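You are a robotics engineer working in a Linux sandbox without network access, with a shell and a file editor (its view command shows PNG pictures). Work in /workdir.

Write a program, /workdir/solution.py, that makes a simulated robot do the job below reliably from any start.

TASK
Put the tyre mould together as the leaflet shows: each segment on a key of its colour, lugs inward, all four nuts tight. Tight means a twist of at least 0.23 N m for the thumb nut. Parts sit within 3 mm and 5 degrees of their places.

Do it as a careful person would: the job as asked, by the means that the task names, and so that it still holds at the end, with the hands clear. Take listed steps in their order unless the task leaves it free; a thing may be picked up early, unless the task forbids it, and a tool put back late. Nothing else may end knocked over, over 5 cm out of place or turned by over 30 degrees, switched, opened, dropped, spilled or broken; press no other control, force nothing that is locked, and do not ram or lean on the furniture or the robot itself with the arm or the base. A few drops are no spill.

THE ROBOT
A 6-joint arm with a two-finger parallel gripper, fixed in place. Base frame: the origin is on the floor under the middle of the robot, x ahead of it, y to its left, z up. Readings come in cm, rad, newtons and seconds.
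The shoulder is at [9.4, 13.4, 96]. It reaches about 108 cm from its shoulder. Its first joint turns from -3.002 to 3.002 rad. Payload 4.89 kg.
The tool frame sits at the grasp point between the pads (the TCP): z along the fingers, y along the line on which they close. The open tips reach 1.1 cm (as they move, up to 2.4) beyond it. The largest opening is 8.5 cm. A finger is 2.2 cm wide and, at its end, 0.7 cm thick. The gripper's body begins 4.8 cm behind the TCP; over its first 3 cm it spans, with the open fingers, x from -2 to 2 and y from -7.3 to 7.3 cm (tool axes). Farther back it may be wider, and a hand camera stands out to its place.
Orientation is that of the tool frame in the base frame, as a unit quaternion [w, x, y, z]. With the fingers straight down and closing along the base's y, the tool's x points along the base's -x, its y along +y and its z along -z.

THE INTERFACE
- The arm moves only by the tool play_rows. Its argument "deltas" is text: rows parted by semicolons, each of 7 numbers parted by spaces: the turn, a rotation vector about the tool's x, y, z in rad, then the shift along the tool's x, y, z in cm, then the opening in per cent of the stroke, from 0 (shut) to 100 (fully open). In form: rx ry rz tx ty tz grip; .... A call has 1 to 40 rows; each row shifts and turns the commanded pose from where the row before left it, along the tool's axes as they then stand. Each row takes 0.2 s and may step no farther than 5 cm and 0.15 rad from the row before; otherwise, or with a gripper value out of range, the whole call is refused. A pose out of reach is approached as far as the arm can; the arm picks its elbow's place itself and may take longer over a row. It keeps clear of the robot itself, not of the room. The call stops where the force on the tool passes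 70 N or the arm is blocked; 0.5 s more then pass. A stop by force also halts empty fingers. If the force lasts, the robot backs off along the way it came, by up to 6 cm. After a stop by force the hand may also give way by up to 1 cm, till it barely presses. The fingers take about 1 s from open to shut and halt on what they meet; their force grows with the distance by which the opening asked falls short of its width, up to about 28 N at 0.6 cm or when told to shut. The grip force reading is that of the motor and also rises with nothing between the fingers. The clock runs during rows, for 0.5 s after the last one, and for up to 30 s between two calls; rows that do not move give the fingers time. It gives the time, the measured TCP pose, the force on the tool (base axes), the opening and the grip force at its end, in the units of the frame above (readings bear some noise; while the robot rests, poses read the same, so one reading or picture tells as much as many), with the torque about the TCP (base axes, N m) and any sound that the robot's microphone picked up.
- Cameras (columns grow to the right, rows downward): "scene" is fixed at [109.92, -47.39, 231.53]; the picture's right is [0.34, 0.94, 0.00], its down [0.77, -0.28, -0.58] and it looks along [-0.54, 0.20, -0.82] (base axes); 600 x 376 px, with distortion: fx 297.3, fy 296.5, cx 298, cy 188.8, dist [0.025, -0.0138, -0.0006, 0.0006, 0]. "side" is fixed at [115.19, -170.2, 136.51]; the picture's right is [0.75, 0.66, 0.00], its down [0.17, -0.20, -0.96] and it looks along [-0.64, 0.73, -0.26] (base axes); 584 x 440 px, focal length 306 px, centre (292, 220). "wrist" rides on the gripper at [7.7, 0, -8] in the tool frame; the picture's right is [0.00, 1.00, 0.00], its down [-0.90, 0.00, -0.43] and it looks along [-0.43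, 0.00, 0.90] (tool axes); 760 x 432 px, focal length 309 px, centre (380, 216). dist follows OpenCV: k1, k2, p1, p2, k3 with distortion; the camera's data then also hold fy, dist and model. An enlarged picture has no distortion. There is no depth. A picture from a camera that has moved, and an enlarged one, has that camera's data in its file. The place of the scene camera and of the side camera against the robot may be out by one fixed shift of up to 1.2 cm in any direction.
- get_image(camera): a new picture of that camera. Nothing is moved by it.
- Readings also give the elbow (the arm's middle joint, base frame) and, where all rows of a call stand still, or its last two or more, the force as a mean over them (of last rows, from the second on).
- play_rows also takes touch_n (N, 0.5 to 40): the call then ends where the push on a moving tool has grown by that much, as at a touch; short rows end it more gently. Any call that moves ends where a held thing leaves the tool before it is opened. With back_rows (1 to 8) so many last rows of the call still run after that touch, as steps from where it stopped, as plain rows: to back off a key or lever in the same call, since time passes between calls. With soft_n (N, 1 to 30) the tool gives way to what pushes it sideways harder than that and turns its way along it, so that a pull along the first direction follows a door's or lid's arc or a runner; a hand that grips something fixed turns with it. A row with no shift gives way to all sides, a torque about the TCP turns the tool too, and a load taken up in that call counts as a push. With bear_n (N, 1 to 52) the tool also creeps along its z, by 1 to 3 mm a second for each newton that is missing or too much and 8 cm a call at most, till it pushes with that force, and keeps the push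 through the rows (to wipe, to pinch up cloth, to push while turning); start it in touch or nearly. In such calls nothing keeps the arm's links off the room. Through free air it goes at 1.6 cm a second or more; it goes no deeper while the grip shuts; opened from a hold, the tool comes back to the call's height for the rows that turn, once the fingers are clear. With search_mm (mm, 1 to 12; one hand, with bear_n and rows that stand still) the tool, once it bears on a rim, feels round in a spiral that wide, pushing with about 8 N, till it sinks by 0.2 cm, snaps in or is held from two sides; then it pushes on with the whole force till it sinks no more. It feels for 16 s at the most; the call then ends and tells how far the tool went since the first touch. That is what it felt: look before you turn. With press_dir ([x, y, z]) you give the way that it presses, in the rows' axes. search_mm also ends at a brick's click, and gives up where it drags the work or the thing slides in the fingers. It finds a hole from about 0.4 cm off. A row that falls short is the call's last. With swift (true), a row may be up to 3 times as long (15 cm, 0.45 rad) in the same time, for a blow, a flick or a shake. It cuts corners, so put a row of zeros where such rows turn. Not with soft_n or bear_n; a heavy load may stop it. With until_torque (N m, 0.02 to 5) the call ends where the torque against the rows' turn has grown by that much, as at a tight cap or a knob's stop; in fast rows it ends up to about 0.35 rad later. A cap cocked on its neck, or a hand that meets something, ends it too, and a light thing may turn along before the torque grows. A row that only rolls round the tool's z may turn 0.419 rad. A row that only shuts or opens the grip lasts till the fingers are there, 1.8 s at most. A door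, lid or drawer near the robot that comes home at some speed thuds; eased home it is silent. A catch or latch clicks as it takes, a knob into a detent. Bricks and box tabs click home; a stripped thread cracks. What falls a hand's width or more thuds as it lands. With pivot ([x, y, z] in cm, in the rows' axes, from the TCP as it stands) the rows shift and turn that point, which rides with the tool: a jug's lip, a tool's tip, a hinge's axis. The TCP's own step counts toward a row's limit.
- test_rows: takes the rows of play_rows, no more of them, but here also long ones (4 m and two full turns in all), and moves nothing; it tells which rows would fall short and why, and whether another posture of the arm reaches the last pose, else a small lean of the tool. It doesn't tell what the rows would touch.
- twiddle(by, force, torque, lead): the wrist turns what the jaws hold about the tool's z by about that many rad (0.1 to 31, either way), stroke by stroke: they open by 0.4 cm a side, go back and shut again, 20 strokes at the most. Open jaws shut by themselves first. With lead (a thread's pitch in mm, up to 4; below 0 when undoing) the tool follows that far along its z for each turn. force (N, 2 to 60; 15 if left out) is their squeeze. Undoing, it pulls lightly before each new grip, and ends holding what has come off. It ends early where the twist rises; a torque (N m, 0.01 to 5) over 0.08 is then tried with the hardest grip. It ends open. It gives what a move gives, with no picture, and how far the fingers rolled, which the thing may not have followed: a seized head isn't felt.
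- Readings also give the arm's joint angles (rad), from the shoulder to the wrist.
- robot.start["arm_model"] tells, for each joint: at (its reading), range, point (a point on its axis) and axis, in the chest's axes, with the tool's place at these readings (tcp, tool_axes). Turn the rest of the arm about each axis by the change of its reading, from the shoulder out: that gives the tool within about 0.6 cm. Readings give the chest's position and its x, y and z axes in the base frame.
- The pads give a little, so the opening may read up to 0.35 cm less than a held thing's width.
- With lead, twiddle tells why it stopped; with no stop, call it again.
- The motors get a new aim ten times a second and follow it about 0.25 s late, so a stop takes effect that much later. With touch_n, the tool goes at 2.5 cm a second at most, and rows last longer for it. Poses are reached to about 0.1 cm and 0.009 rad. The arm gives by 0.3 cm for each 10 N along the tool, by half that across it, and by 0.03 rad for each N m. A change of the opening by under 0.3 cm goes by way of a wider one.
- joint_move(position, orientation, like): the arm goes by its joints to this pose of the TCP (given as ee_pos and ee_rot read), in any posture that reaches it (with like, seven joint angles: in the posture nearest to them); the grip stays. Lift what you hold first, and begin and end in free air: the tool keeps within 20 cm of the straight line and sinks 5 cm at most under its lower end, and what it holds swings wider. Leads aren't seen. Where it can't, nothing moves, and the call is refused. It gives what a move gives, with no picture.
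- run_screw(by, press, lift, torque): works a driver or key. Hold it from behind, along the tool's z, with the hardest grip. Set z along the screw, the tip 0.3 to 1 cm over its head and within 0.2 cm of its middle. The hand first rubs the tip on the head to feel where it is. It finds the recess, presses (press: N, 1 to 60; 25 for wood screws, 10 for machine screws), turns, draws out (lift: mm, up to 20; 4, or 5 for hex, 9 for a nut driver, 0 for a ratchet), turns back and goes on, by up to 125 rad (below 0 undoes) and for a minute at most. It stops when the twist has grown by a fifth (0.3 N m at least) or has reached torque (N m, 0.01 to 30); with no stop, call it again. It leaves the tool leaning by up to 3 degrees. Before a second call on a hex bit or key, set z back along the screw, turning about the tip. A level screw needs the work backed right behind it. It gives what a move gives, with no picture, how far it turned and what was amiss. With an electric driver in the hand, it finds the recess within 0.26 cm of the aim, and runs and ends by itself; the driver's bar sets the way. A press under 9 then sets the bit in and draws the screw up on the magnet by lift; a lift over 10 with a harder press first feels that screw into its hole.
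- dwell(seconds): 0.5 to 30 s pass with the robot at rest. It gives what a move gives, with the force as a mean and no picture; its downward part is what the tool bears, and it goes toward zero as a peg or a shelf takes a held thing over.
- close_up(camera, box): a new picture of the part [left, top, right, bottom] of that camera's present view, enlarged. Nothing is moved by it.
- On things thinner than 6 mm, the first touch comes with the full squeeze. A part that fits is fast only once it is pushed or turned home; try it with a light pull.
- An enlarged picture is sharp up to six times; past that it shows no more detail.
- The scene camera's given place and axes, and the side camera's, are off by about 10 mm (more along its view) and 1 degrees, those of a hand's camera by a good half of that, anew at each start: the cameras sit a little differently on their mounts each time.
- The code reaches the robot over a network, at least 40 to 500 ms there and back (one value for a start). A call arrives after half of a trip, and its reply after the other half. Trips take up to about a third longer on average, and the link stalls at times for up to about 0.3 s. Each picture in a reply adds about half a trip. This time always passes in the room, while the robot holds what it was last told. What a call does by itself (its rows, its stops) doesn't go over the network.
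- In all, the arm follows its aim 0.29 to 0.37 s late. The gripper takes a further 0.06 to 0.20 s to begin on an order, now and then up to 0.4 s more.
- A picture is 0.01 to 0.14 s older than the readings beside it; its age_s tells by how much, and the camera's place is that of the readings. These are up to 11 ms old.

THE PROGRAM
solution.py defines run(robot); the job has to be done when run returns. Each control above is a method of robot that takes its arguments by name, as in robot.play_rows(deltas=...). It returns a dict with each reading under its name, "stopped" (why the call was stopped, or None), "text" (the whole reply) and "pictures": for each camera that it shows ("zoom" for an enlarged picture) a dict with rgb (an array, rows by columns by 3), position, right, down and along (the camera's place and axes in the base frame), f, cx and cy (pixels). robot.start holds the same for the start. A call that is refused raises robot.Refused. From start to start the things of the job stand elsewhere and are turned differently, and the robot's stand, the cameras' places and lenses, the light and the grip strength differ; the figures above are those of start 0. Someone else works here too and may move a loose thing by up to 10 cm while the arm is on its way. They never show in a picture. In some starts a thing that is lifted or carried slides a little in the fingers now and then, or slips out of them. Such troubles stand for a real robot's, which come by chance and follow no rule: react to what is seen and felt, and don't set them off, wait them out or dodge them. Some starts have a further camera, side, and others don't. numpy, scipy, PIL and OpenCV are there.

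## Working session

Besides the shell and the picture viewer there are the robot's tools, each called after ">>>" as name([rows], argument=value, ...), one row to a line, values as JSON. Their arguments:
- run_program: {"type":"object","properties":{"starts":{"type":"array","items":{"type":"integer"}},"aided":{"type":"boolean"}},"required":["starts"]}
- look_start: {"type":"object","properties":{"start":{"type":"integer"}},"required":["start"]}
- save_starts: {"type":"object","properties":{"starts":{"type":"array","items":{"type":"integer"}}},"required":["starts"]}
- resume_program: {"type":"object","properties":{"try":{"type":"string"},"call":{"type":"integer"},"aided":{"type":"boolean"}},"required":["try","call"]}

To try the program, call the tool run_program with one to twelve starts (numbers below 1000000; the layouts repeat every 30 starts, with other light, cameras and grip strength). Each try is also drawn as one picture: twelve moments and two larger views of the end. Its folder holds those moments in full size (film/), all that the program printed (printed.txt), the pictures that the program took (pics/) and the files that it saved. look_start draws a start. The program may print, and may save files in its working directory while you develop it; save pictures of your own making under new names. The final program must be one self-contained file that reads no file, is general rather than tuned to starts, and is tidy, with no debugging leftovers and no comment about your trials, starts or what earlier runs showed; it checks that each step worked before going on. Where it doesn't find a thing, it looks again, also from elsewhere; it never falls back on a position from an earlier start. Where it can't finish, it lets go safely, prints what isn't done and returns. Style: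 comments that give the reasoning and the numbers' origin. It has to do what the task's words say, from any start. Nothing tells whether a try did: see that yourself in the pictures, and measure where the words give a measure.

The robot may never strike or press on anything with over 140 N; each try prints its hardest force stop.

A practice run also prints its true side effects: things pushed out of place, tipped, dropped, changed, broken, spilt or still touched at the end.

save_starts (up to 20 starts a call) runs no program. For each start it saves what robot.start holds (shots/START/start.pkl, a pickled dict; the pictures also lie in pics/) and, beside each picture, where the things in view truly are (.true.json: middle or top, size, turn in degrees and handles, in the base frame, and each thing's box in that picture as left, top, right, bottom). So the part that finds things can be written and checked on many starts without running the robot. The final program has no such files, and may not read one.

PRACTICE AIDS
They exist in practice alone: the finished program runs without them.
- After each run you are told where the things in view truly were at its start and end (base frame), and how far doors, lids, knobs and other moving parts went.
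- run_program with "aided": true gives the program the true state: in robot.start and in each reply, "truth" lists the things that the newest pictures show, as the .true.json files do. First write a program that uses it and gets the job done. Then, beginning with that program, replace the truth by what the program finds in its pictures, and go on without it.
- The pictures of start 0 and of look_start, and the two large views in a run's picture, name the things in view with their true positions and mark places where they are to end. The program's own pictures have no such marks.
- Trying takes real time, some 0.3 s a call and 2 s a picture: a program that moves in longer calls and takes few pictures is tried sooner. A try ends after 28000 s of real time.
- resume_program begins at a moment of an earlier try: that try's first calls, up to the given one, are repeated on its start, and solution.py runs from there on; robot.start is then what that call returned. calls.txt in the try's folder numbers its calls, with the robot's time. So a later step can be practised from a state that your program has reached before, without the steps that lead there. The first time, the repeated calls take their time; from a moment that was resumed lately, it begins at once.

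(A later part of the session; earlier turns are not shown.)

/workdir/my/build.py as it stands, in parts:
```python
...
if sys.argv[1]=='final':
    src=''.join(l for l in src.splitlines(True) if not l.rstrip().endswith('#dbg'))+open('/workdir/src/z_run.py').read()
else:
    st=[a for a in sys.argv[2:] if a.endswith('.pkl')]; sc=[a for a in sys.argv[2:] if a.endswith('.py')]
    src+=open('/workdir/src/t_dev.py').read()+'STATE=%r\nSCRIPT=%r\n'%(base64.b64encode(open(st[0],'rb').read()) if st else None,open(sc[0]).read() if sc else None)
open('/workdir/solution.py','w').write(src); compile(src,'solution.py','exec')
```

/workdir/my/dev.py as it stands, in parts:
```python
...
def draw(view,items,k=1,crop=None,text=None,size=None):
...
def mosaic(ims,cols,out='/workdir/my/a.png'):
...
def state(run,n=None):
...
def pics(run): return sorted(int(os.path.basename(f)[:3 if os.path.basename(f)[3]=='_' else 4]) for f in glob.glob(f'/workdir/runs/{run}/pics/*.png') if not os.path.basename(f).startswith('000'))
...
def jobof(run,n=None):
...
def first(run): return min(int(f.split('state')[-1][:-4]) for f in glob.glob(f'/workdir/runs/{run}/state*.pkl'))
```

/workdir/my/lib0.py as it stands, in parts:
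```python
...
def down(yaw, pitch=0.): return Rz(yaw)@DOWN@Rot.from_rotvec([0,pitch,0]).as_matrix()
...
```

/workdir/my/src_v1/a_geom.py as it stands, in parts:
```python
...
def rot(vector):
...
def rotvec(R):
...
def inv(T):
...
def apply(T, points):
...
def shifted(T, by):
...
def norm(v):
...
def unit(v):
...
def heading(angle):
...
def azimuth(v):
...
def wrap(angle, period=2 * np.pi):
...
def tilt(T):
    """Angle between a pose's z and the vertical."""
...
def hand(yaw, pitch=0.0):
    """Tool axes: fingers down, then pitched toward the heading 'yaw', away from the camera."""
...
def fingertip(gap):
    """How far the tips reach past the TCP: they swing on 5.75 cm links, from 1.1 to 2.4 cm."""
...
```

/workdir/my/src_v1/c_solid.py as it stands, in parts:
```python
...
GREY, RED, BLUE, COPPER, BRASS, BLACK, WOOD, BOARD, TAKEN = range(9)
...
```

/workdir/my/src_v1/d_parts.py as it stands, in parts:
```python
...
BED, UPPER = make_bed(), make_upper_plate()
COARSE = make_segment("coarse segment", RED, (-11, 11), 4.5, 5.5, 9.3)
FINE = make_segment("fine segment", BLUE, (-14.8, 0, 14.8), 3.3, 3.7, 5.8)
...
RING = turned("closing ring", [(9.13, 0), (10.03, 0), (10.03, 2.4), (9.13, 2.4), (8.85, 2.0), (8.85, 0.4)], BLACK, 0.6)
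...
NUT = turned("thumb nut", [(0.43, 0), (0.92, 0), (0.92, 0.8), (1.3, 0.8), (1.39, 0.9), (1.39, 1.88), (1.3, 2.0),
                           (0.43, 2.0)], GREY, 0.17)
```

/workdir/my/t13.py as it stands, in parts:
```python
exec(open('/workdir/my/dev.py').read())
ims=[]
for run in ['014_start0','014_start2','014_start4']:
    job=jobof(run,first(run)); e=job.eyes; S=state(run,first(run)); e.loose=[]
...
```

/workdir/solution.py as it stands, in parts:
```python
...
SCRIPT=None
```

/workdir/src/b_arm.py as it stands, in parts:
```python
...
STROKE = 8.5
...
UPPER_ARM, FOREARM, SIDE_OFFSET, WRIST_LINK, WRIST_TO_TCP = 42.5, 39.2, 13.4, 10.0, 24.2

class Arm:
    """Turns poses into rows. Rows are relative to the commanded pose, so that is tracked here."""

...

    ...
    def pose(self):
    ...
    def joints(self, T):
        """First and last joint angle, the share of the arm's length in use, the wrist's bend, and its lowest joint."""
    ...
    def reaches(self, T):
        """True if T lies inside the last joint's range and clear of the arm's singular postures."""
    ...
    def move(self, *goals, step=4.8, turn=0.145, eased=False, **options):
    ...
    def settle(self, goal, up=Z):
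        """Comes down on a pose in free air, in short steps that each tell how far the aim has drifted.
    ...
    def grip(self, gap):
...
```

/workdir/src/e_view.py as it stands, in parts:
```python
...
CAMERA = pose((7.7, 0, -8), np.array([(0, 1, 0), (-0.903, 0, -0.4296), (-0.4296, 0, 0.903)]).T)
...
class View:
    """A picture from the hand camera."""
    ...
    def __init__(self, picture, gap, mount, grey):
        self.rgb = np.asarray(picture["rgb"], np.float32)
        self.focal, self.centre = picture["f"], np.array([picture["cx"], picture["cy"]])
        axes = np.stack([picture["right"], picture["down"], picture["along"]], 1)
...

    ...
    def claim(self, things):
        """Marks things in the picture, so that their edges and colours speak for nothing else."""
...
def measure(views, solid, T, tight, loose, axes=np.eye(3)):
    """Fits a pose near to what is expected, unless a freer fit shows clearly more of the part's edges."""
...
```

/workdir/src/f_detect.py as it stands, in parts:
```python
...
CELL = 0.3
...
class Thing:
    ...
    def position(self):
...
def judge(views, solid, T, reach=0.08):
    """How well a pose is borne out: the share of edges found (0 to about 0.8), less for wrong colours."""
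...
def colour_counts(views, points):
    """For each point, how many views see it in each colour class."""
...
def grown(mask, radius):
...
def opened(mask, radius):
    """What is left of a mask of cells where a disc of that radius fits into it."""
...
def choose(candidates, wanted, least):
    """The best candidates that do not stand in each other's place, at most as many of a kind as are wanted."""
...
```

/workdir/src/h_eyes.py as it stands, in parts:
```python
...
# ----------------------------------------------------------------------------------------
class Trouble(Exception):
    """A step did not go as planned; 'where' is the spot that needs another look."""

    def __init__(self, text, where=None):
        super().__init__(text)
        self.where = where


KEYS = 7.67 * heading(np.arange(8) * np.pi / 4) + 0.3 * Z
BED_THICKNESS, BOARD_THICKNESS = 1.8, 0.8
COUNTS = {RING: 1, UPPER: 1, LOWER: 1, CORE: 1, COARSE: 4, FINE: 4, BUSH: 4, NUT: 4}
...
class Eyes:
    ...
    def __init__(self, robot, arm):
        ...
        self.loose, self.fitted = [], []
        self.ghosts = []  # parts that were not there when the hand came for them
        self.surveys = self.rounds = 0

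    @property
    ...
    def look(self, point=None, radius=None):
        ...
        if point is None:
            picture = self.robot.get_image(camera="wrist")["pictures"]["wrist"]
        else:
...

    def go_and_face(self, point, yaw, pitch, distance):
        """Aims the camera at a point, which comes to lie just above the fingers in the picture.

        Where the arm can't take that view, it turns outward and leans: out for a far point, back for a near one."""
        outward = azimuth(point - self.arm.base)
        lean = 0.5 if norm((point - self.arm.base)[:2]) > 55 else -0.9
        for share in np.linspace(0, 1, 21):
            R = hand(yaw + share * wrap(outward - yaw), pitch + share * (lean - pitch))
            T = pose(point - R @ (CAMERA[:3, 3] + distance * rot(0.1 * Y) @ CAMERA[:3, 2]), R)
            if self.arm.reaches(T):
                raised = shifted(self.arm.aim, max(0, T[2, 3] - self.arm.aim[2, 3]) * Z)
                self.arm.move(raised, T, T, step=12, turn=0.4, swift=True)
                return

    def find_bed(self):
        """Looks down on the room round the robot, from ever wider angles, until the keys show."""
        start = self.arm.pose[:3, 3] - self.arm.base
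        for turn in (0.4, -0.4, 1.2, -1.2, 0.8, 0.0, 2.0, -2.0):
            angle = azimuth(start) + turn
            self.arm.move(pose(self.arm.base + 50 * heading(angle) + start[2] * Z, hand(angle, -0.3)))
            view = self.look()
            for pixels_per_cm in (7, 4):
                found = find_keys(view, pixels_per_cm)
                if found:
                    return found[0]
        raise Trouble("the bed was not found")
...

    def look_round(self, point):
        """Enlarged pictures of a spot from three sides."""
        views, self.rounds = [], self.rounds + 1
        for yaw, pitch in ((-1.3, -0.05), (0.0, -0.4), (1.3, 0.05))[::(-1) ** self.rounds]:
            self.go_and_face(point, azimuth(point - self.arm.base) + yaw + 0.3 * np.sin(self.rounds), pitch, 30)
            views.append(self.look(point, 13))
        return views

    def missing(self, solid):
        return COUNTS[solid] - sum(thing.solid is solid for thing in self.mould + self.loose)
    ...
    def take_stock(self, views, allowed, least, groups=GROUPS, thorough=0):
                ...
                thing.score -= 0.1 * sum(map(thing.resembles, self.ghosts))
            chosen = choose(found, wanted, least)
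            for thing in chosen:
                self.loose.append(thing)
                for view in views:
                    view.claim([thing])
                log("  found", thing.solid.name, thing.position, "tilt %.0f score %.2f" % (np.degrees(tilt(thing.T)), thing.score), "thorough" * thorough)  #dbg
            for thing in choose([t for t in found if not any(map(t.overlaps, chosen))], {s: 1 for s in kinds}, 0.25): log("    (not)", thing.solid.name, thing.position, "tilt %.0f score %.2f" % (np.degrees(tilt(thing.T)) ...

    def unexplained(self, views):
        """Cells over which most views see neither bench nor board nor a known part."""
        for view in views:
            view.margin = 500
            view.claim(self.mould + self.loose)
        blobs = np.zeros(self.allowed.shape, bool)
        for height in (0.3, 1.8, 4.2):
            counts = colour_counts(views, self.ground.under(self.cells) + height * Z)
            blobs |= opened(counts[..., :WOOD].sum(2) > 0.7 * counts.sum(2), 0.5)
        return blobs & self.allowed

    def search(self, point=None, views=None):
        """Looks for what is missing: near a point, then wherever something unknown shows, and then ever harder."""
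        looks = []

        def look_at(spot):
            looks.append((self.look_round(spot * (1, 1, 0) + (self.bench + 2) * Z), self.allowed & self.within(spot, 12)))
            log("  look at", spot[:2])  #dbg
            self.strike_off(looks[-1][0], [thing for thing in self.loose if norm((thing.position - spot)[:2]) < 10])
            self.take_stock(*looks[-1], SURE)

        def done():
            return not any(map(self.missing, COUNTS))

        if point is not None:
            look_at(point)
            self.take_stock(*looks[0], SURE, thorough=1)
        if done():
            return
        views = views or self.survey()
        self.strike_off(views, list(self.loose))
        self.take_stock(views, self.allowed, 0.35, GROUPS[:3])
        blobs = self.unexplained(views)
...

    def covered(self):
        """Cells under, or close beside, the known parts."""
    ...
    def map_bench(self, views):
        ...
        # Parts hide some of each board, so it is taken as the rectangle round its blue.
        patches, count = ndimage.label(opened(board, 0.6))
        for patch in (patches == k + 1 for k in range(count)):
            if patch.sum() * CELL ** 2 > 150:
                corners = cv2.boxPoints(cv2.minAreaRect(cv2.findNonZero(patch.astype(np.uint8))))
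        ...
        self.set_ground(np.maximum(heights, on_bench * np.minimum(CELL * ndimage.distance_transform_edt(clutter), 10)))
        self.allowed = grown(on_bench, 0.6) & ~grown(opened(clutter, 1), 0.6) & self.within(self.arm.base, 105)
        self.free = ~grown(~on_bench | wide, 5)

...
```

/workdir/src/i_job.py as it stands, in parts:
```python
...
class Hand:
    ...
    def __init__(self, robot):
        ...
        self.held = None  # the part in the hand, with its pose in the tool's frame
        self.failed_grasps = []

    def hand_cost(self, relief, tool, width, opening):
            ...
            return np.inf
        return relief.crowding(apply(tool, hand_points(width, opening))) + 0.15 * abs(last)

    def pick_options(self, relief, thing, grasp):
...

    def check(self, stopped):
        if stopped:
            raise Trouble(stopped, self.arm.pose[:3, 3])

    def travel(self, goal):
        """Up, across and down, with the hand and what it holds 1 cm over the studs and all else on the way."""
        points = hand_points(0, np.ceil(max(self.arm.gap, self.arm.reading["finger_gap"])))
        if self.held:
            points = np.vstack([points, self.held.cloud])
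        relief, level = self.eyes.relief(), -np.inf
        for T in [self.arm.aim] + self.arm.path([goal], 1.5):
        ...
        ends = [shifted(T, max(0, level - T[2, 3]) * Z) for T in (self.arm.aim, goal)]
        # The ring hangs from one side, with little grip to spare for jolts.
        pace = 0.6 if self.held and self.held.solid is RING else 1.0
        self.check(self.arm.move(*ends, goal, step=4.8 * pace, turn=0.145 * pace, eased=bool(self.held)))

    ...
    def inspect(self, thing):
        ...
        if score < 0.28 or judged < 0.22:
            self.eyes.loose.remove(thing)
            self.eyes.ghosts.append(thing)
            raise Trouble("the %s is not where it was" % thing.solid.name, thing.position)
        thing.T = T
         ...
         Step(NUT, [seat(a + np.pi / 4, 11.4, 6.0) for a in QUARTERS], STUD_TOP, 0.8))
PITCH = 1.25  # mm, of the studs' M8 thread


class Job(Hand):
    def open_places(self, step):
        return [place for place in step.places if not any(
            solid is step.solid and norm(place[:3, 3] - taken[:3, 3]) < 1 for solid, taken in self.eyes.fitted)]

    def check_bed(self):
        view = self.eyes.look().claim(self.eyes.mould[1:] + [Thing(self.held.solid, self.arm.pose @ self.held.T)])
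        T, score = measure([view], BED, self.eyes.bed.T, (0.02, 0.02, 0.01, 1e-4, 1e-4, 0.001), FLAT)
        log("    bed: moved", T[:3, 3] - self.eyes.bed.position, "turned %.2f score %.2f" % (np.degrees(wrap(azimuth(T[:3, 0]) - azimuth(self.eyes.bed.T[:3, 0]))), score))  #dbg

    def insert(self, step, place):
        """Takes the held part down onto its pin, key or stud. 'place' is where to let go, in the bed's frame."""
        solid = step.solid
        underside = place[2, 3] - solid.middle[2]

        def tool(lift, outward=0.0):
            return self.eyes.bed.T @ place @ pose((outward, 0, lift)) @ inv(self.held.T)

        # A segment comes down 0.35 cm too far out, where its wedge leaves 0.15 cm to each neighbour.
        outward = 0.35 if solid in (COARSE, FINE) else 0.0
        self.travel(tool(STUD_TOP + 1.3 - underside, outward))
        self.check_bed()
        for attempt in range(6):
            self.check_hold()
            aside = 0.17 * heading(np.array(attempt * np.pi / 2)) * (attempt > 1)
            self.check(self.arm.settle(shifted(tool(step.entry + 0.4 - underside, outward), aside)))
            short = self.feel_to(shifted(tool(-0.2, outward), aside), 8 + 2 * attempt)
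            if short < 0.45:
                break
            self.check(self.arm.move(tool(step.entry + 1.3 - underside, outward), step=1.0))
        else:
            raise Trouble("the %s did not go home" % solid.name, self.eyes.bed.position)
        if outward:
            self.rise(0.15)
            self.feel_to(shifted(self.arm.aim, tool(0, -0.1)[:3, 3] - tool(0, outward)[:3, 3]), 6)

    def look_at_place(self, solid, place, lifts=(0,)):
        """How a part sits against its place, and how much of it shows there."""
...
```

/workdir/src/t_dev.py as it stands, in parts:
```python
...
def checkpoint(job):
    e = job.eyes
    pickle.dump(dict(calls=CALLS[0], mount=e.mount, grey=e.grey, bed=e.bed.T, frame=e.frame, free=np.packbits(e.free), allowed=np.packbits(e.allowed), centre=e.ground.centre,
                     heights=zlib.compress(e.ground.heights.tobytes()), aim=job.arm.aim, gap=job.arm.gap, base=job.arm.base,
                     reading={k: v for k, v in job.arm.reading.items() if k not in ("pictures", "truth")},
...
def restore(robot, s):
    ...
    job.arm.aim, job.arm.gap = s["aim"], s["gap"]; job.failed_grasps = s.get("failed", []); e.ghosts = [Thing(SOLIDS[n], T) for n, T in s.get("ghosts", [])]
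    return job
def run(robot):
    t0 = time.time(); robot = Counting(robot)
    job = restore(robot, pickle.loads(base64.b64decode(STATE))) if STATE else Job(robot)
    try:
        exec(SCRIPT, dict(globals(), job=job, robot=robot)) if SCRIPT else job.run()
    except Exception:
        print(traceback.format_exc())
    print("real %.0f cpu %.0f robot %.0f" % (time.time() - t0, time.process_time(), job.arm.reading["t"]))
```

```bash
cd /workdir; cp -r src my/src_v2; python3 - <<'E'
import re
def sub(f,a,b,n=1):
    s=open(f).read(); assert s.count(a)>=1,(f,a); open(f,'w').write(s.replace(a,b,n))
def between(f,a,b,new):
    s=open(f).read(); i=s.index(a); j=s.index(b,i) if b else len(s); open(f,'w').write(s[:i]+new+s[j:])

# --- arm
sub('src/b_arm.py','''class Arm:
''','''class Trouble(Exception):
    """A step did not go as planned; 'where' is the spot that needs another look."""

    def __init__(self, text, where=None):
        super().__init__(text)
        self.where = where


class Arm:
''')
between('src/h_eyes.py','class Trouble','KEYS =','')

# --- view
sub('src/e_view.py','''        self.rgb = np.asarray(picture["rgb"], np.float32)
''','''        self.source = picture, gap, mount, grey  # a twentieth of the memory that the view comes to need
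        self.rgb = np.asarray(picture["rgb"], np.float32)
''')

# --- eyes
f='src/h_eyes.py'
sub(f,'''        self.ghosts = []  # parts that were not there when the hand came for them
''','''        self.ghosts = []  # parts that were not there when the hand came for them
        self.doubts, self.looks, self.unseen = [], [], None  # of the search under way
''')
between(f,'    def go_and_face','    def find_bed','''    def go_and_face(self, point, yaw, pitch, distance):
        """Aims the camera at a point, which comes to lie just above the fingers in the picture.

        Where the arm can't take that view, it turns outward and leans: out for a far point, back for a near one."""
        outward = azimuth(point - self.arm.base)
        lean = 0.7 if norm((point - self.arm.base)[:2]) > 55 else -0.9
        for share in np.linspace(0, 1, 21):
            R = hand(yaw + share * wrap(outward - yaw), pitch + share * (lean - pitch))
            T = pose(point - R @ (CAMERA[:3, 3] + distance * rot(0.1 * Y) @ CAMERA[:3, 2]), R)
            if self.arm.reaches(T) and self.keeps_in_front(T):
                raised = shifted(self.arm.aim, max(0, T[2, 3] - self.arm.aim[2, 3]) * Z)
                stopped = self.arm.move(raised, T, T, step=12, turn=0.4, swift=True)
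                if stopped:
                    raise Trouble(stopped)
                return True
        return False

    def keeps_in_front(self, tool):
        """The back of the bench has the leaflet on it and a shelf 60 cm over it; the wrist stays out of there."""
        if self.frame is None:
            return True
        tip, wrist = apply(inv(self.frame) @ tool, [0 * Z, -WRIST_TO_TCP * Z])
        return tip[0] < 22 and wrist[0] < (22 if wrist[2] > 40 else 30)

''')
between(f,'    def look_round','    def missing','''    def look_round(self, point):
        """Enlarged pictures of a spot from three sides, a little different ones each time."""
        self.rounds += 1
        outward = azimuth(point - self.arm.base) + 0.3 * np.sin(self.rounds)
        sides = ((-1.3, -0.05), (0.0, -0.4), (1.3, 0.05))[::(-1) ** self.rounds]
        return [self.look(point, 13) for yaw, pitch in sides if self.go_and_face(point, outward + yaw, pitch, 30)]

''')
between(f,'            chosen = choose(found, wanted, least)','    def covered','''            chosen = choose(found, wanted, least)
            self.loose += chosen
            for thing in chosen: log("  found", thing.solid.name, thing.position, "tilt %.0f score %.2f" % (np.degrees(tilt(thing.T)), thing.score), "thorough" * thorough)  #dbg
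            for view in views:
                view.claim(chosen)
            self.doubts += choose([thing for thing in found if not any(map(thing.overlaps, chosen))], wanted, 0.27)
            for thing in choose([t for t in found if not any(map(t.overlaps, chosen))], {s: 1 for s in kinds}, 0.25): log("    (not)", thing.solid.name, thing.position, "tilt %.0f score %.2f" % (np.degrees(tilt(thing.T)), thing.score))  #dbg

    def unexplained(self, views):
        """Cells over which most views see neither bench nor board nor a known part."""
        for view in views:
            view.margin = 500
            view.claim(self.mould + self.loose)
        blobs, inside = np.zeros(self.allowed.shape, bool), ~grown(~self.allowed, 1.8)
        for height in (0.3, 1.8, 4.2):
            counts = colour_counts(views, self.ground.under(self.cells) + height * Z)
            blobs |= opened(inside & (counts[..., :WOOD].sum(2) > 0.7 * counts.sum(2)), 0.5)
        return blobs

    def complete(self):
        return all(self.missing(solid) <= 0 for solid in COUNTS)

    def examine(self, spot):
        """Looks closely round a spot, and brings the list of loose parts up to date there."""
        views, region = self.look_round(spot * (1, 1, 0) + (self.bench + 2) * Z), self.allowed & self.within(spot, 12)
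        log("  look at", spot[:2], len(views))  #dbg
        self.unseen &= ~self.within(spot, 10)
        self.strike_off(views, [thing for thing in self.loose if norm((thing.position - spot)[:2]) < 10])
        self.take_stock(views, region, SURE)
        self.looks.append(([view.source for view in views], region))

    def scour(self, interest):
        """Examines the cells of interest until nothing is missing, those near the bed first."""
        interest = interest * np.exp(-(norm(self.cells - self.bed.position) / 45) ** 2)
        while not self.complete() and (interest * self.unseen).any():
            best = ndimage.gaussian_filter(interest * self.unseen, 4 / CELL).argmax()
            self.examine(self.cells.reshape(-1, 3)[best])
            interest = interest * ~self.covered()

    def rummage(self):
        """Goes through the close pictures again, for parts that lie on others or lean in some odd way."""
        for thorough in (1, 2):
            for sources, region in self.looks:
                if not self.complete():
                    self.take_stock([View(*source) for source in sources], region, SURE, thorough=thorough)
        self.looks = []

    def search(self, point=None, needed=None, views=None):
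        """Looks for the missing parts: near a point, then wherever something unknown shows, then everywhere."""
        self.doubts, self.looks, self.unseen = [], [], self.allowed.copy()
        if point is not None:
            self.examine(point)
            self.rummage()
        if self.complete():
            return
        views = views or self.survey()
        self.strike_off(views, list(self.loose))
        self.take_stock(views, self.allowed, 0.35, GROUPS[:3])
        # Each blob counts the same, however large, or glare on the bench would outweigh a nut.
        patches, _ = ndimage.label(self.unexplained(views))
        self.scour((patches > 0) / np.bincount(patches.ravel())[patches])
        self.take_stock(views, self.allowed, 0.55)
        hints = [thing for thing in self.doubts if self.missing(thing.solid)] + [self.bed]
        self.scour(np.any([self.within(thing.position, 1) for thing in hints], 0))
        self.rummage()
        if needed is not None and not any(thing.solid is needed for thing in self.loose):
            # The best of the doubtful is worth a try, since the hand looks again before it grips.
            doubts = [thing for thing in self.doubts if not any(map(thing.overlaps, self.mould + self.loose))]
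            self.loose += choose(doubts, {solid: solid is needed for solid in COUNTS}, 0.3)
            self.scour(self.allowed)
            self.rummage()

''')
sub(f,'''        self.allowed = grown(on_bench, 0.6) & ~grown(opened(clutter, 1), 0.6) & self.within(self.arm.base, 105)
''','''        self.allowed = grown(on_bench, 0.6) & ~grown(opened(clutter, 1), 0.6) & self.within(self.arm.base, 103)
        self.allowed[:, [0, -1]] = False
''')
sub(f,'''        patches, count = ndimage.label(opened(board, 0.6))
        for patch in (patches == k + 1 for k in range(count)):
''','''        board = opened(board, 0.6)
        patches, count = ndimage.label(grown(board, 2.5))
        for patch in (board & (patches == k + 1) for k in range(count)):
''')

# --- hand
f='src/i_job.py'
sub(f,'''        self.failed_grasps = []
''','''        self.origin = None  # where it was picked up
        self.failed_grasps = []
''')
sub(f,'''        return relief.crowding(apply(tool, hand_points(width, opening))) + 0.15 * abs(last)
''','''        lean = max(np.arccos(-tool[2, 2].clip(-1, 1)) - np.pi / 4, 0)
        return relief.crowding(apply(tool, hand_points(width, opening))) + 0.15 * abs(last) + 6 * lean
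''')
between(f,'    def check(self, stopped)','    def travel','''    def check(self, stopped):
        if stopped and self.held and "left the tool" in stopped:
            # The hand has gone on for about half a second since the part fell.
            name, where, self.held = self.held.solid.name, apply(self.arm.pose, self.held.position), None
            back = (self.origin - where) * (1, 1, 0)
            raise Trouble("the %s slipped out" % name, where + unit(back) * min(norm(back), 7))
        if stopped:
            raise Trouble(stopped, self.arm.pose[:3, 3])

''')
sub(f,'''        # The ring hangs from one side, with little grip to spare for jolts.
        pace = 0.6 if self.held and self.held.solid is RING else 1.0
''','''        # Parts go at 15 cm/s: the ring hangs from one side, with little grip to spare for jolts.
        pace = 0.63 if self.held else 1.0
''')
sub(f,'''        self.eyes.loose.remove(thing)
        # Shutting''','''        self.eyes.loose.remove(thing)
        self.origin = thing.position
        # Shutting''')
between(f,'PITCH = 1.25',None,'''PITCH = 1.25  # mm, of the studs' M8 thread
TORQUE = 0.3  # N m: the 0.23 asked for, and a margin for the wrist's reading, which errs by up to 0.05
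SEGMENTS = (COARSE, FINE)


class Job(Hand):
    def __init__(self, robot):
        super().__init__(robot)
        # The nuts are run down crosswise from 0.6 cm up, and then all tried again, as one may ease another.
        self.to_tighten = [(STEPS[-1].places[k], lift) for lift in (0.6, 0) for k in (0, 2, 1, 3)]

    def open_places(self, step):
        return [place for place in step.places if not any(
            solid is step.solid and norm(place[:3, 3] - taken[:3, 3]) < 1 for solid, taken in self.eyes.fitted)]

    def open_step(self):
        return next((step for step in STEPS if self.open_places(step)), None)

    def insert(self, step, place):
        """Takes the held part down onto its pin, key or stud. 'place' is where to let go, in the bed's frame."""
        solid = step.solid
        underside = place[2, 3] - solid.middle[2]

        def tool(lift, outward=0.0):
            return self.eyes.bed.T @ place @ pose((outward, 0, lift)) @ inv(self.held.T)

        # A segment comes down 0.35 cm too far out, where its wedge leaves 0.15 cm to each neighbour.
        outward = 0.35 if solid in SEGMENTS else 0.0
        self.travel(tool(STUD_TOP + 1.3 - underside, outward))
        for attempt in range(6):
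            self.check_hold()
            aside = 0.17 * heading(np.array(attempt * np.pi / 2)) * (attempt > 1)
            self.check(self.arm.settle(shifted(tool(step.entry + 0.4 - underside, outward), aside)))
            short = self.feel_to(shifted(tool(-0.2, outward), aside), 8 + 2 * attempt)
            if short < 0.45:
                break
            self.check(self.arm.move(tool(step.entry + 1.3 - underside, outward), step=1.0))
        else:
            raise Trouble("the %s did not go home" % solid.name, self.eyes.bed.position)
        if outward:
            self.rise(0.15)
            self.feel_to(shifted(self.arm.aim, tool(0, -0.1)[:3, 3] - tool(0, outward)[:3, 3]), 6)

    def sighting(self, views, solid, place):
        """The part that the pictures show at or near a place, or None, and whether it sits there as it should."""
        goal = self.eyes.bed.T @ place
        tight = (0.15, 0.05, 0.03, 0.01, 0.01, 0.01) if solid in SEGMENTS else (0.04, 0.04, 0.2, 0.01, 0.01, 0.01)
        lifts = {RING: np.arange(0, 4.5, 0.7), NUT: (0, 0.6)}.get(solid, (0,))
        T, score = max((measure(views, solid, shifted(goal, lift * Z), tight, (0.4, 0.4, 0.5, 0.1, 0.1, 0.1), goal[:3, :3])
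                        for lift in lifts), key=lambda pair: pair[1])
        thing, error = Thing(solid, T, judge(views, solid, T)), inv(goal) @ T
        log("    sighting:", solid.name, "off", error[:3, 3], "turned", np.degrees(rotvec(error[:3, :3])), "score %.2f judged %.2f" % (score, thing.score))  #dbg
        if score < 0.3 or thing.score < 0.2:
            return None, False
        # The task allows 0.3 cm and 5 degrees; a nut stands higher until it is run down.
        angle = tilt(error) if solid.round else norm(rotvec(error[:3, :3]))
        return thing, norm(error[:2, 3]) < 0.3 and error[2, 3] < (1.1 if solid is NUT else 0.3) and angle < 0.08

    def look_at_mould(self):
        return [view.claim(self.eyes.mould) for view in self.eyes.look_round(self.eyes.bed.position + 2 * Z)]

    def press_ring_home(self, place):
        """The ring slides down by itself, unless it cocks; then the shut fingers press on its high side."""
        for _ in range(10):
            ring, sits = self.sighting(self.look_at_mould(), RING, place)
            if sits or not ring:
                return sits
            # A finger's side passes 0.2 cm outside the segments; the ring's highest side goes 1 cm under its lowest.
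            sides = azimuth(self.eyes.bed.T[:3, 0]) + QUARTERS
            tops = ring.position[2] + 1.2 - self.eyes.bed.position[2] - 9.6 * heading(sides) @ ring.T[:3, 2]
            angle = sides[tops.argmax()]
            point = self.eyes.bed.position + 10.1 * heading(angle) + fingertip(0) * Z
            tool = min((pose(point, hand(angle + turn)) for turn in (0, np.pi)), key=lambda T: abs(self.arm.joints(T)[1]))
            self.arm.grip(0)
            self.travel(shifted(tool, (tops.max() + 4) * Z))
            self.check(self.arm.settle(shifted(tool, (tops.max() + 2.2) * Z)))
            self.feel_to(shifted(tool, max(tops.min() - 1.0, 2.1) * Z), 18)
            self.rise(8)
            self.arm.grip(STROKE)
        return False

    def review(self, step):
        """After a mishap at the bed: which parts are in their places? Until the ring is on, a segment may be knocked off."""
        eyes, views = self.eyes, self.look_at_mould()
        unsure = [(step.solid, place) for place in self.open_places(step)]
        if self.open_places(STEPS[4]):
            unsure = [pair for pair in eyes.fitted if pair[0] in SEGMENTS] + unsure
            eyes.fitted = [pair for pair in eyes.fitted if pair[0] not in SEGMENTS]
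        for solid, place in unsure:
            thing, sits = self.sighting(views, solid, place) if eyes.missing(solid) else (None, False)
            if sits or thing and solid is RING and self.press_ring_home(place):
                eyes.fitted.append((solid, place))
            elif thing and thing.score > 0.3 and solid is not RING:
                eyes.loose.append(thing)

    def install(self, step, plan):
        solid, place = step.solid, inv(self.eyes.bed.T) @ plan.goal
        self.pick_up(plan)
        self.insert(step, place)
        self.let_go()
        self.rise(7, way_out(self.arm.aim))
        place = shifted(place, -step.let_go * Z)
        if solid is RING:
            self.arm.gap = STROKE
            sits = self.press_ring_home(place)
        else:
            view = self.eyes.look(apply(self.eyes.bed.T, place[:3, 3]), 1.2 * solid.radius + 1)
            sits = self.sighting([view.claim(self.eyes.mould)], solid, place)[1]
        if not sits:
            raise Trouble("the %s is not in its place" % solid.name, self.eyes.bed.position)
        self.eyes.fitted.append((solid, place))

    def advance(self, step):
        """Fits one part, or else moves a part so that this becomes possible."""
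        solid, bed, loose = step.solid, self.eyes.bed.T, self.eyes.loose
        # What has fallen on the bed goes first.
        strays = [thing for thing in loose if (np.abs(apply(inv(bed), thing.cloud) - 10 * Z).max(1) < 10.3).any()]
        things = [thing for thing in strays or loose if thing.solid is solid]
        if not things and not strays:
            raise Trouble("no %s was found" % solid.name)
        raised = [bed @ shifted(place, step.let_go * Z) for place in self.open_places(step)]
        goals = [T for place in raised for T in equivalents(solid, place) if T[2, 2] > 0]
        if solid is UPPER:
            goals = [raised[0] @ pose(R=rot(a * Z)) for a in QUARTERS]
        plan = cheapest(self.plan(thing, goals, True) for thing in things)
        if plan.cost < BLOCKED:
            self.install(step, plan)
            return
        things = things or strays
        gaps = {other: min(norm(other.cloud - thing.position).min() - thing.solid.radius for thing in things)
                for other in loose if other not in things}
        neighbours = sorted((other for other in gaps if gaps[other] < 5), key=gaps.get)
        if not any(map(self.set_aside, things + neighbours)):
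            # It may have been mistaken for something else, so it has to be found anew.
            loose.remove(things[0])
            self.eyes.ghosts.append(things[0])
            raise Trouble("the hand finds no way to the %s" % things[0].solid.name, things[0].position)

    def tighten(self, place, lift):
        """Turns a nut until the wrist feels the torque, and sees that it has come down on the plate."""
        tools = [T @ GRASPS[NUT][0].tool for T in equivalents(NUT, self.eyes.bed.T @ shifted(place, lift * Z))]
        tool = min(tools, key=lambda T: abs(self.arm.joints(T)[1]))
        self.arm.gap = 4.0
        self.travel(shifted(tool, 4 * Z))
        self.check(self.arm.settle(shifted(tool, 2 * Z)))
        stopped = "the fingers met something" if self.feel_to(tool, 6) > 0.35 else None
        # A call turns it by about 17 rad, or 0.34 cm, so four are more than the thread is long.
        for _ in range(4):
            if not stopped:
                self.arm.reading = self.robot.twiddle(by=31, force=15, torque=TORQUE, lead=PITCH)
                self.arm.aim, stopped = self.arm.pose, self.arm.reading["stopped"]
                log("    twiddle:", {k: v for k, v in self.arm.reading.items() if k not in ("text", "pictures", "truth", "joint angles", "elbow", "chest position", "chest axes")}, "z", self.arm.pose[2, 3] - tool[2, 3])  #dbg
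        self.arm.grip(4.0)
        self.rise(7)
        goal = apply(self.eyes.bed.T, place[:3, 3])
        nut, sits = self.sighting([self.eyes.look(goal, 3).claim(self.eyes.mould)], NUT, place)
        if not (sits and nut.position[2] < goal[2] + 0.3 and "rose to the torque" in (stopped or "")):
            self.eyes.fitted = [(solid, T) for solid, T in self.eyes.fitted if solid is not NUT or norm((T - place)[:3, 3]) > 1]
            raise Trouble("a nut did not come tight", goal)

    def recover(self, where):
        """Frees the hand, and finds out where everything is now."""
        spot, step = self.empty(), self.open_step()
        self.arm.gap = STROKE
        if step and where is not None and norm((where - self.eyes.bed.position)[:2]) < 20:
            self.review(step)
            if self.eyes.complete() and spot is None and norm((where - self.eyes.bed.position)[:2]) < 1:
                return
        self.eyes.search(where if spot is None else spot, self.open_step() and self.open_step().solid)

    def begin(self):
        self.eyes.calibrate(self.eyes.find_bed())
        views = self.eyes.survey()
        self.eyes.map_bench(views)
        self.eyes.search(views=views)

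    def work(self):
        """Takes step after step, until all is done or eight attempts in a row have brought it no nearer."""
        trouble, best, in_vain = None, 0, 0
        while in_vain < 8 and (self.open_step() or self.to_tighten):
            try:
                if self.eyes.allowed is None:
                    self.begin()
                elif trouble:
                    self.recover(getattr(trouble, "where", None))
                trouble = None
                checkpoint(self)  #dbg
                if self.open_step():
                    log(self.open_step().solid.name)  #dbg
                    self.advance(self.open_step())
                elif self.to_tighten:
                    self.tighten(*self.to_tighten[0])
                    self.to_tighten.pop(0)
            except (Trouble, self.robot.Refused) as error:
                trouble = error
                print("Trouble:", trouble)
                log("  TROUBLE", trouble, self.arm.pose[:3, 3])  #dbg
                checkpoint(self)  #dbg
            progress = len(self.eyes.fitted) - len(self.to_tighten) + 8
            best, in_vain = max(best, progress), 0 if progress > best else in_vain + 1

    def finish(self):
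        """Leaves the hand empty, open and well over the work, and tells how far the job has come."""
        for _ in range(3 if self.eyes.allowed is not None else 0):
            try:
                self.empty()
                self.arm.grip(STROKE)
                self.rise(max(self.eyes.bench + 25 - self.arm.aim[2, 3], 0))
                break
            except (Trouble, self.robot.Refused) as trouble:
                print("Trouble:", trouble)
        undone = ["%d x %s" % (len(self.open_places(step)), step.solid.name) for step in STEPS if self.open_places(step)]
        if undone or self.to_tighten:
            print("Not done:", ", ".join(undone + ["tightening the nuts"]))
        else:
            print("The mould is together, and all four nuts are tight.")
''')
open('src/z_run.py','w').write('''

def run(robot):
    job = Job(robot)
    job.work()
    job.finish()
''')
f='src/t_dev.py'
sub(f,'''    e = job.eyes
    pickle.dump(dict(''','''    e = job.eyes
    if e.allowed is None: return
    pickle.dump(dict(to_tighten=job.to_tighten, rounds=e.rounds, held=job.held and (job.held.solid.name, job.held.T), origin=job.origin, ''')
sub(f,'''    return job
''','''    job.to_tighten = s.get("to_tighten", job.to_tighten); e.rounds = s.get("rounds", 0); job.origin = s.get("origin")
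    job.held = s.get("held") and Thing(SOLIDS[s["held"][0]], s["held"][1])
    return job
''')
sub(f,"if SCRIPT else job.run()","if SCRIPT else (job.work(), job.finish())")
open('my/s_notight.py','w').write('job.to_tighten = []\njob.work()\njob.finish()\n')
E
python3 my/build.py dev my/s_notight.py && timeout 500 python3 my/t13.py
```

```text
  found closing ring [88.347 18.622 76.142] tilt 0 score 0.58 
  found upper plate [41.002 74.902 76.589] tilt 4 score 0.49 
  found lower plate [88.388 18.646 76.029] tilt 1 score 0.52 
7.817873239517212
  found closing ring [81.068 31.743 76.178] tilt 0 score 0.50 
  found upper plate [36.256 90.331 76.653] tilt 4 score 0.44 
  found lower plate [81.238 31.869 75.849] tilt 2 score 0.49 
5.935330390930176
  found closing ring [74.925 19.911 76.093] tilt 0 score 0.51 
  found upper plate [25.62  68.137 76.74 ] tilt 0 score 0.49 
  found lower plate [74.919 19.91  76.032] tilt 1 score 0.54 
10.11338496208191
```

View /workdir/my/a.png

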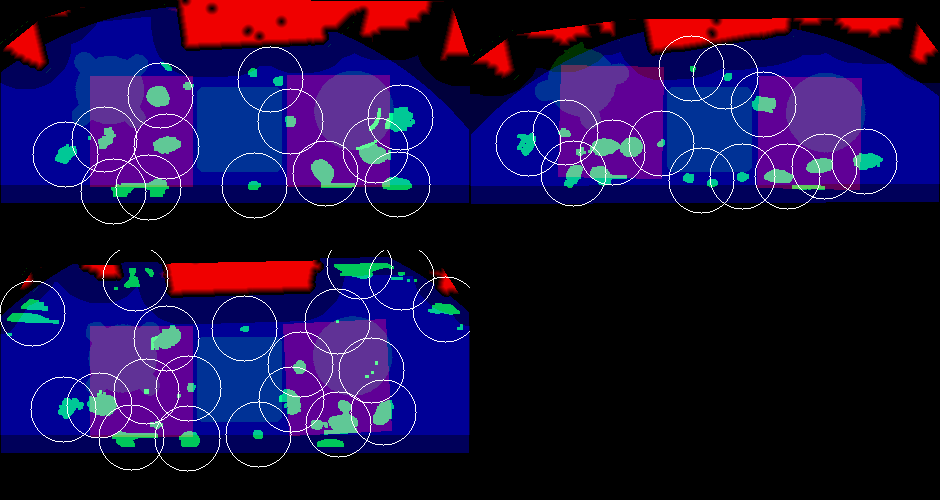

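```bash
cd /workdir; cat > my/t14.py <<'E'
exec(open('/workdir/my/dev.py').read())
ims=[]
for run,st,ns,sv,spot in (('014_start0',68,(97,99,102),slice(5,13),(43,39,76)),('014_start4',387,None,slice(5,13),(34.4,47,76))):
    job=jobof(run,st); e=job.eyes; S=state(run,st); P=pics(run)
    keep=e.loose; e.loose=[]; fit_=e.fitted; e.fitted=[]
    e.map_bench([view(run,n,8.5,S) for n in P[sv]]); e.loose=keep; e.fitted=fit_
    print(P[P.index(ns[0])-12:P.index(ns[0])+4] if ns else [p for p in P if 385<p<425])
    if ns is None: ns=[p for p in P if p>397][:3]; e.loose=[t for t in e.loose if norm((t.position-spot)[:2])>2]
    else: e.loose=[t for t in e.loose if norm((t.position-(30,43.2,77))[:2])>2]
    print({s.name:e.missing(s) for s in COUNTS if e.missing(s)})
    V=[view(run,n,0,S) for n in ns]; n0=len(e.loose)
    for th in (0,1,2):
        t0=time.time(); V=[View(*v.source) for v in V]; del e.loose[n0:]
        e.take_stock(V,e.allowed&e.within(np.array(spot),12),SURE,thorough=th); print(th,'%.1fs'%(time.time()-t0))
    ims+=[draw(v,[(t.solid,t.T) for t in e.loose[n0:]],0.7) for v in V]
mosaic(ims,3)
E
timeout 550 python3 my/t14.py
```

```text
  found closing ring [88.347 18.622 76.142] tilt 0 score 0.58 
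  found upper plate [41.002 74.902 76.589] tilt 4 score 0.49 
  found lower plate [88.388 18.646 76.029] tilt 1 score 0.52 
[25, 28, 30, 33, 44, 45, 54, 57, 68, 69, 81, 83, 97, 99, 102, 104]
{'coarse segment': 1}
  found coarse segment [43.026 38.946 76.367] tilt 61 score 0.47 
0 2.5s
  found coarse segment [43.028 38.944 76.376] tilt 61 score 0.47 thorough
1 7.5s
  found coarse segment [43.022 38.942 76.355] tilt 60 score 0.47 thoroughthorough
2 57.6s
  found closing ring [74.925 19.911 76.093] tilt 0 score 0.51 
  found upper plate [25.62  68.137 76.74 ] tilt 0 score 0.49 
  found lower plate [74.919 19.91  76.032] tilt 1 score 0.54 
[386, 396, 397, 405, 408, 410, 412, 414, 416, 418, 421, 423]
{'bush': 1}
0 0.6s
1 0.6s
2 1.0s
```

View /workdir/my/a.png

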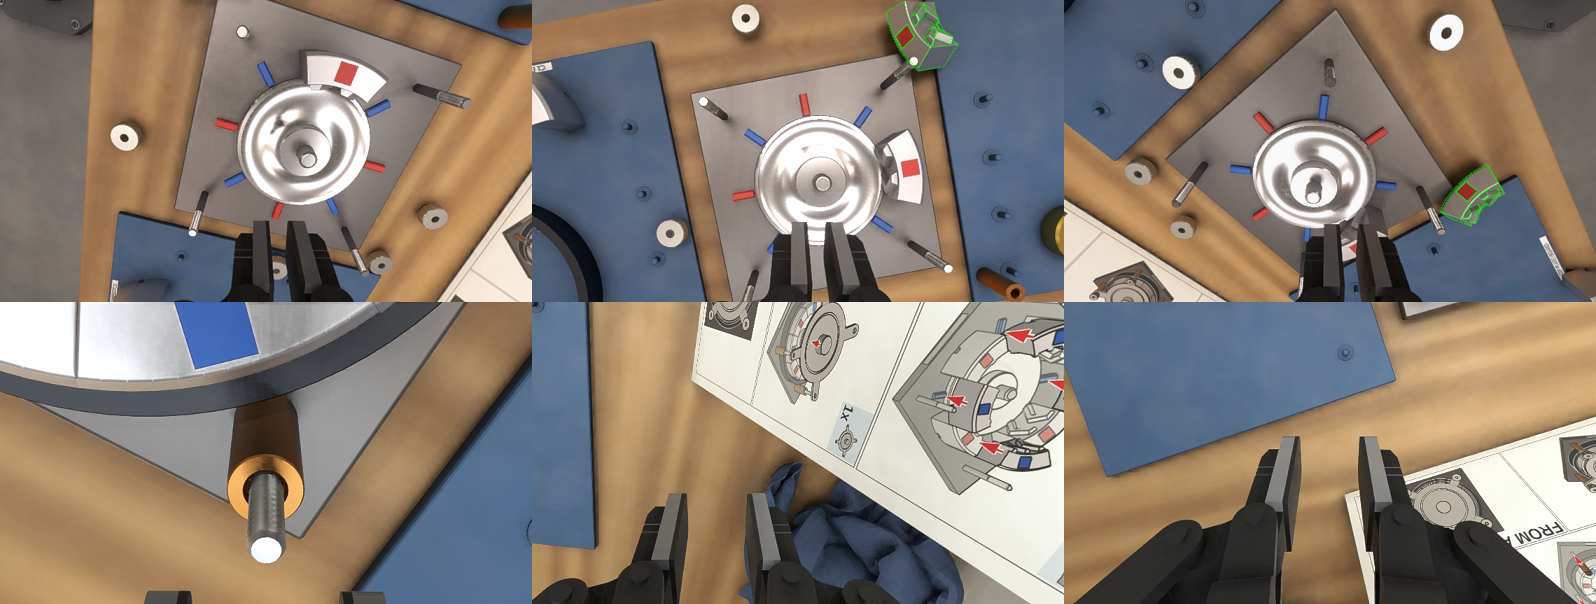

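```bash
cd /workdir; python3 my/m.py my/b.png 3 0.7 1 $(ls runs/014_start4/pics/*.png | awk -F/ '{split($4,a,"_"); if (a[1]+0>=360 && a[1]+0<=421) print}' | tail -15); grep -n "" runs/014_start4/calls.txt | sed -n 394,404p | cut -c1-120
```

```text
394:394 697.2 s play_rows
395:395 698.8 s play_rows
396:396 700.4 s play_rows
397:397 702.6 s play_rows
398:398 704.6 s play_rows
399:399 705.6 s play_rows
400:400 707.1 s play_rows
401:401 707.3 s close_up
402:402 710.2 s play_rows
403:403 710.5 s close_up
404:404 712.5 s play_rows
```

View /workdir/my/b.png

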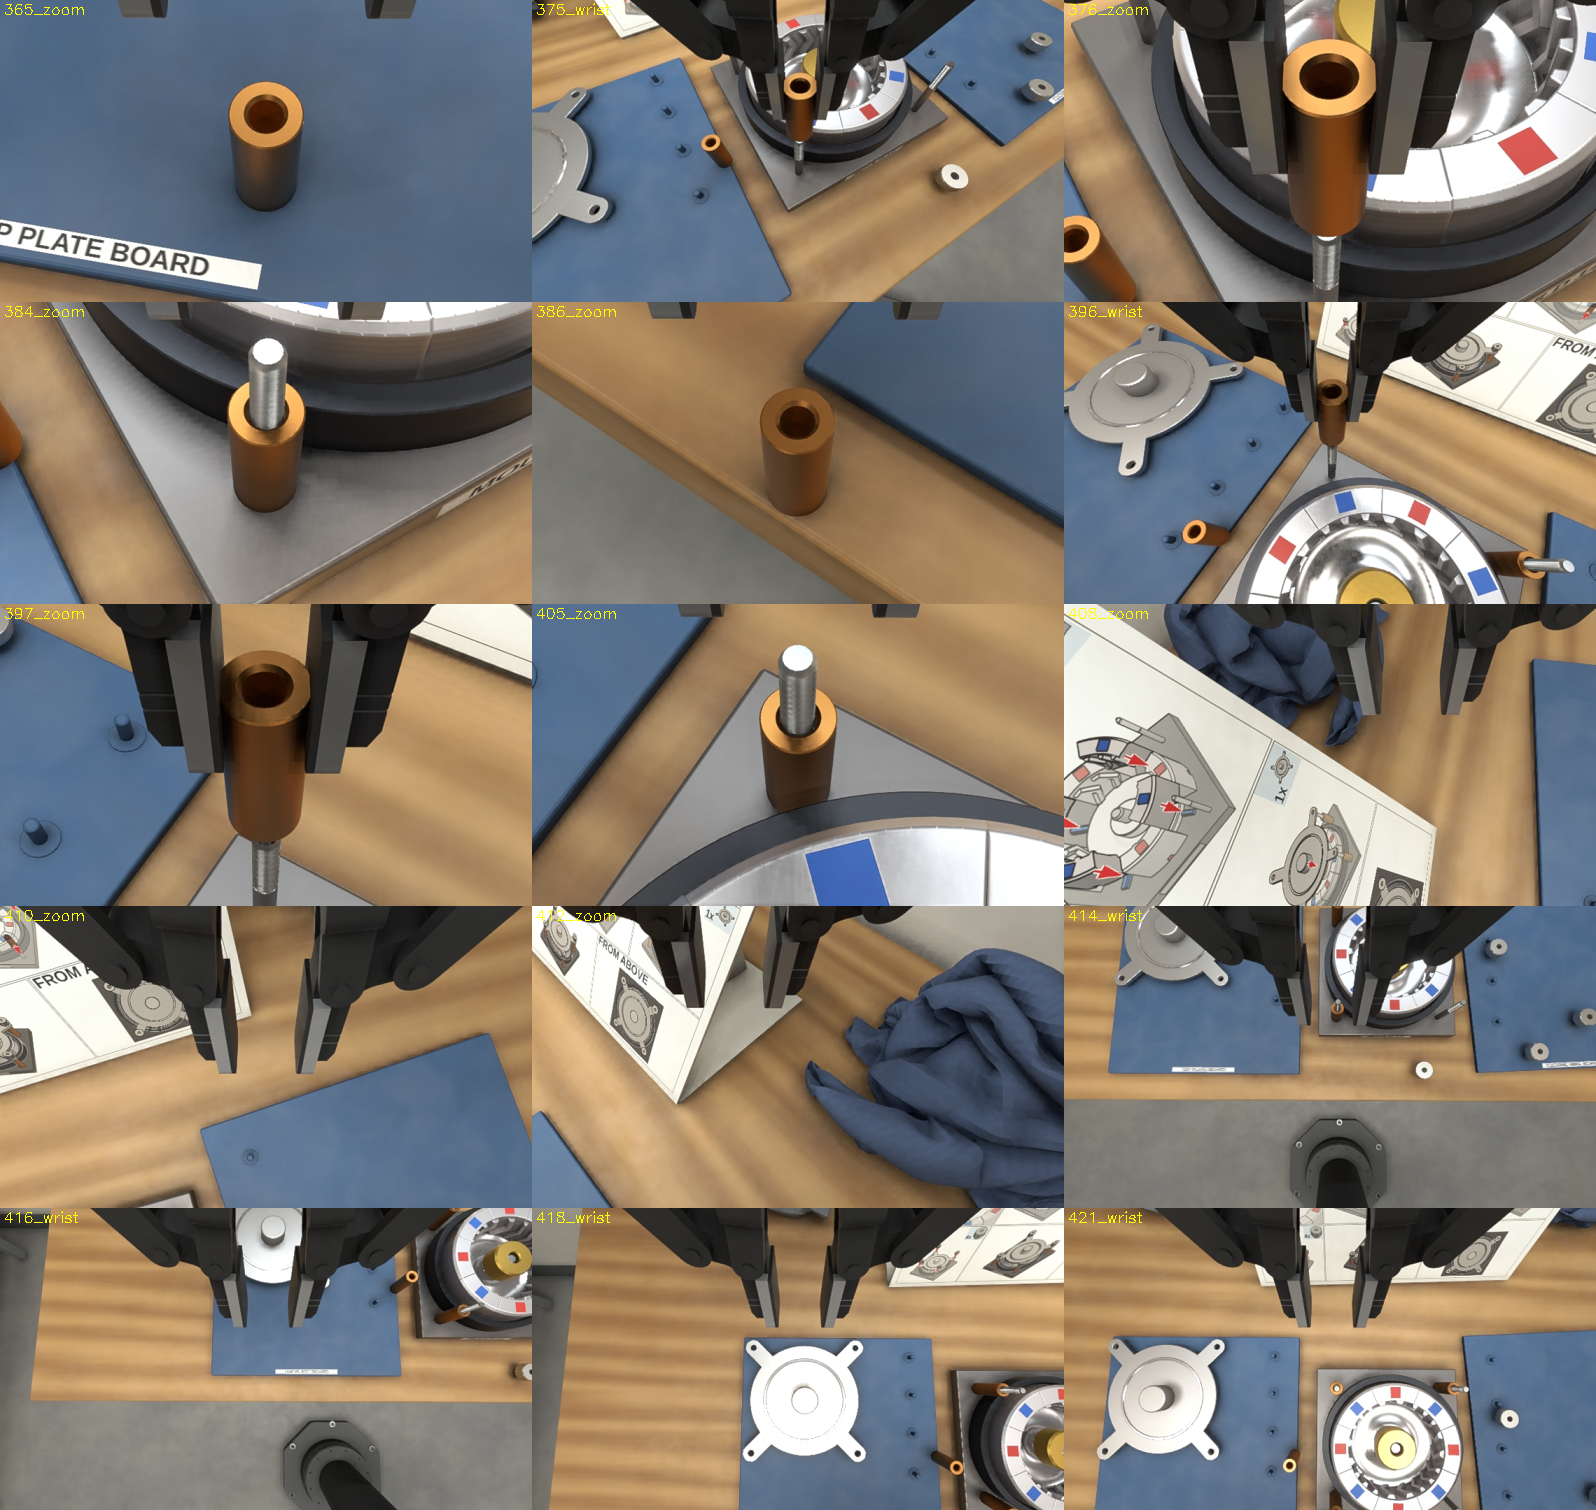

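```bash
cd /workdir; cat > my/t14.py <<'E'
exec(open('/workdir/my/dev.py').read())
run,st,spot='014_start4',387,(34.4,47,76)
job=jobof(run,st); e=job.eyes; S=state(run,st); P=pics(run)
calls=[l.split() for l in open(f'runs/{run}/calls.txt')]; pc=[int(c[0]) for c in calls if c[-1] in('close_up','get_image')]
print(len(pc),len(P)); ns=[P[pc.index(c)] for c in pc if c>397][:3]; print(ns)
keep=e.loose; e.loose=[]; fit_=e.fitted; e.fitted=[]
e.map_bench([view(run,n,8.5,S) for n in P[5:13]]); e.loose=keep; e.fitted=fit_
e.loose=[t for t in e.loose if norm((t.position-spot)[:2])>2]
V=[view(run,n,2,S) for n in ns]; n0=len(e.loose)
for th in (0,1,2):
    t0=time.time(); V=[View(*v.source) for v in V]; del e.loose[n0:]
    e.take_stock(V,e.allowed&e.within(np.array(spot),12),SURE,thorough=th); print(th,'%.1fs'%(time.time()-t0))
mosaic([draw(v,[(t.solid,t.T) for t in e.loose[n0:]],0.7) for v in V],3)
E
timeout 550 python3 my/t14.py
```

```text
128 128
[443, 446, 448]
  found closing ring [74.926 19.911 76.093] tilt 0 score 0.51 
  found upper plate [25.62  68.137 76.74 ] tilt 0 score 0.48 
  found lower plate [74.919 19.91  76.033] tilt 1 score 0.53 
0 1.1s
  found bush [34.715 44.701 76.004] tilt 50 score 0.44 thorough
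1 3.3s
  found bush [34.716 44.702 76.003] tilt 130 score 0.44 thoroughthorough
2 7.2s
```

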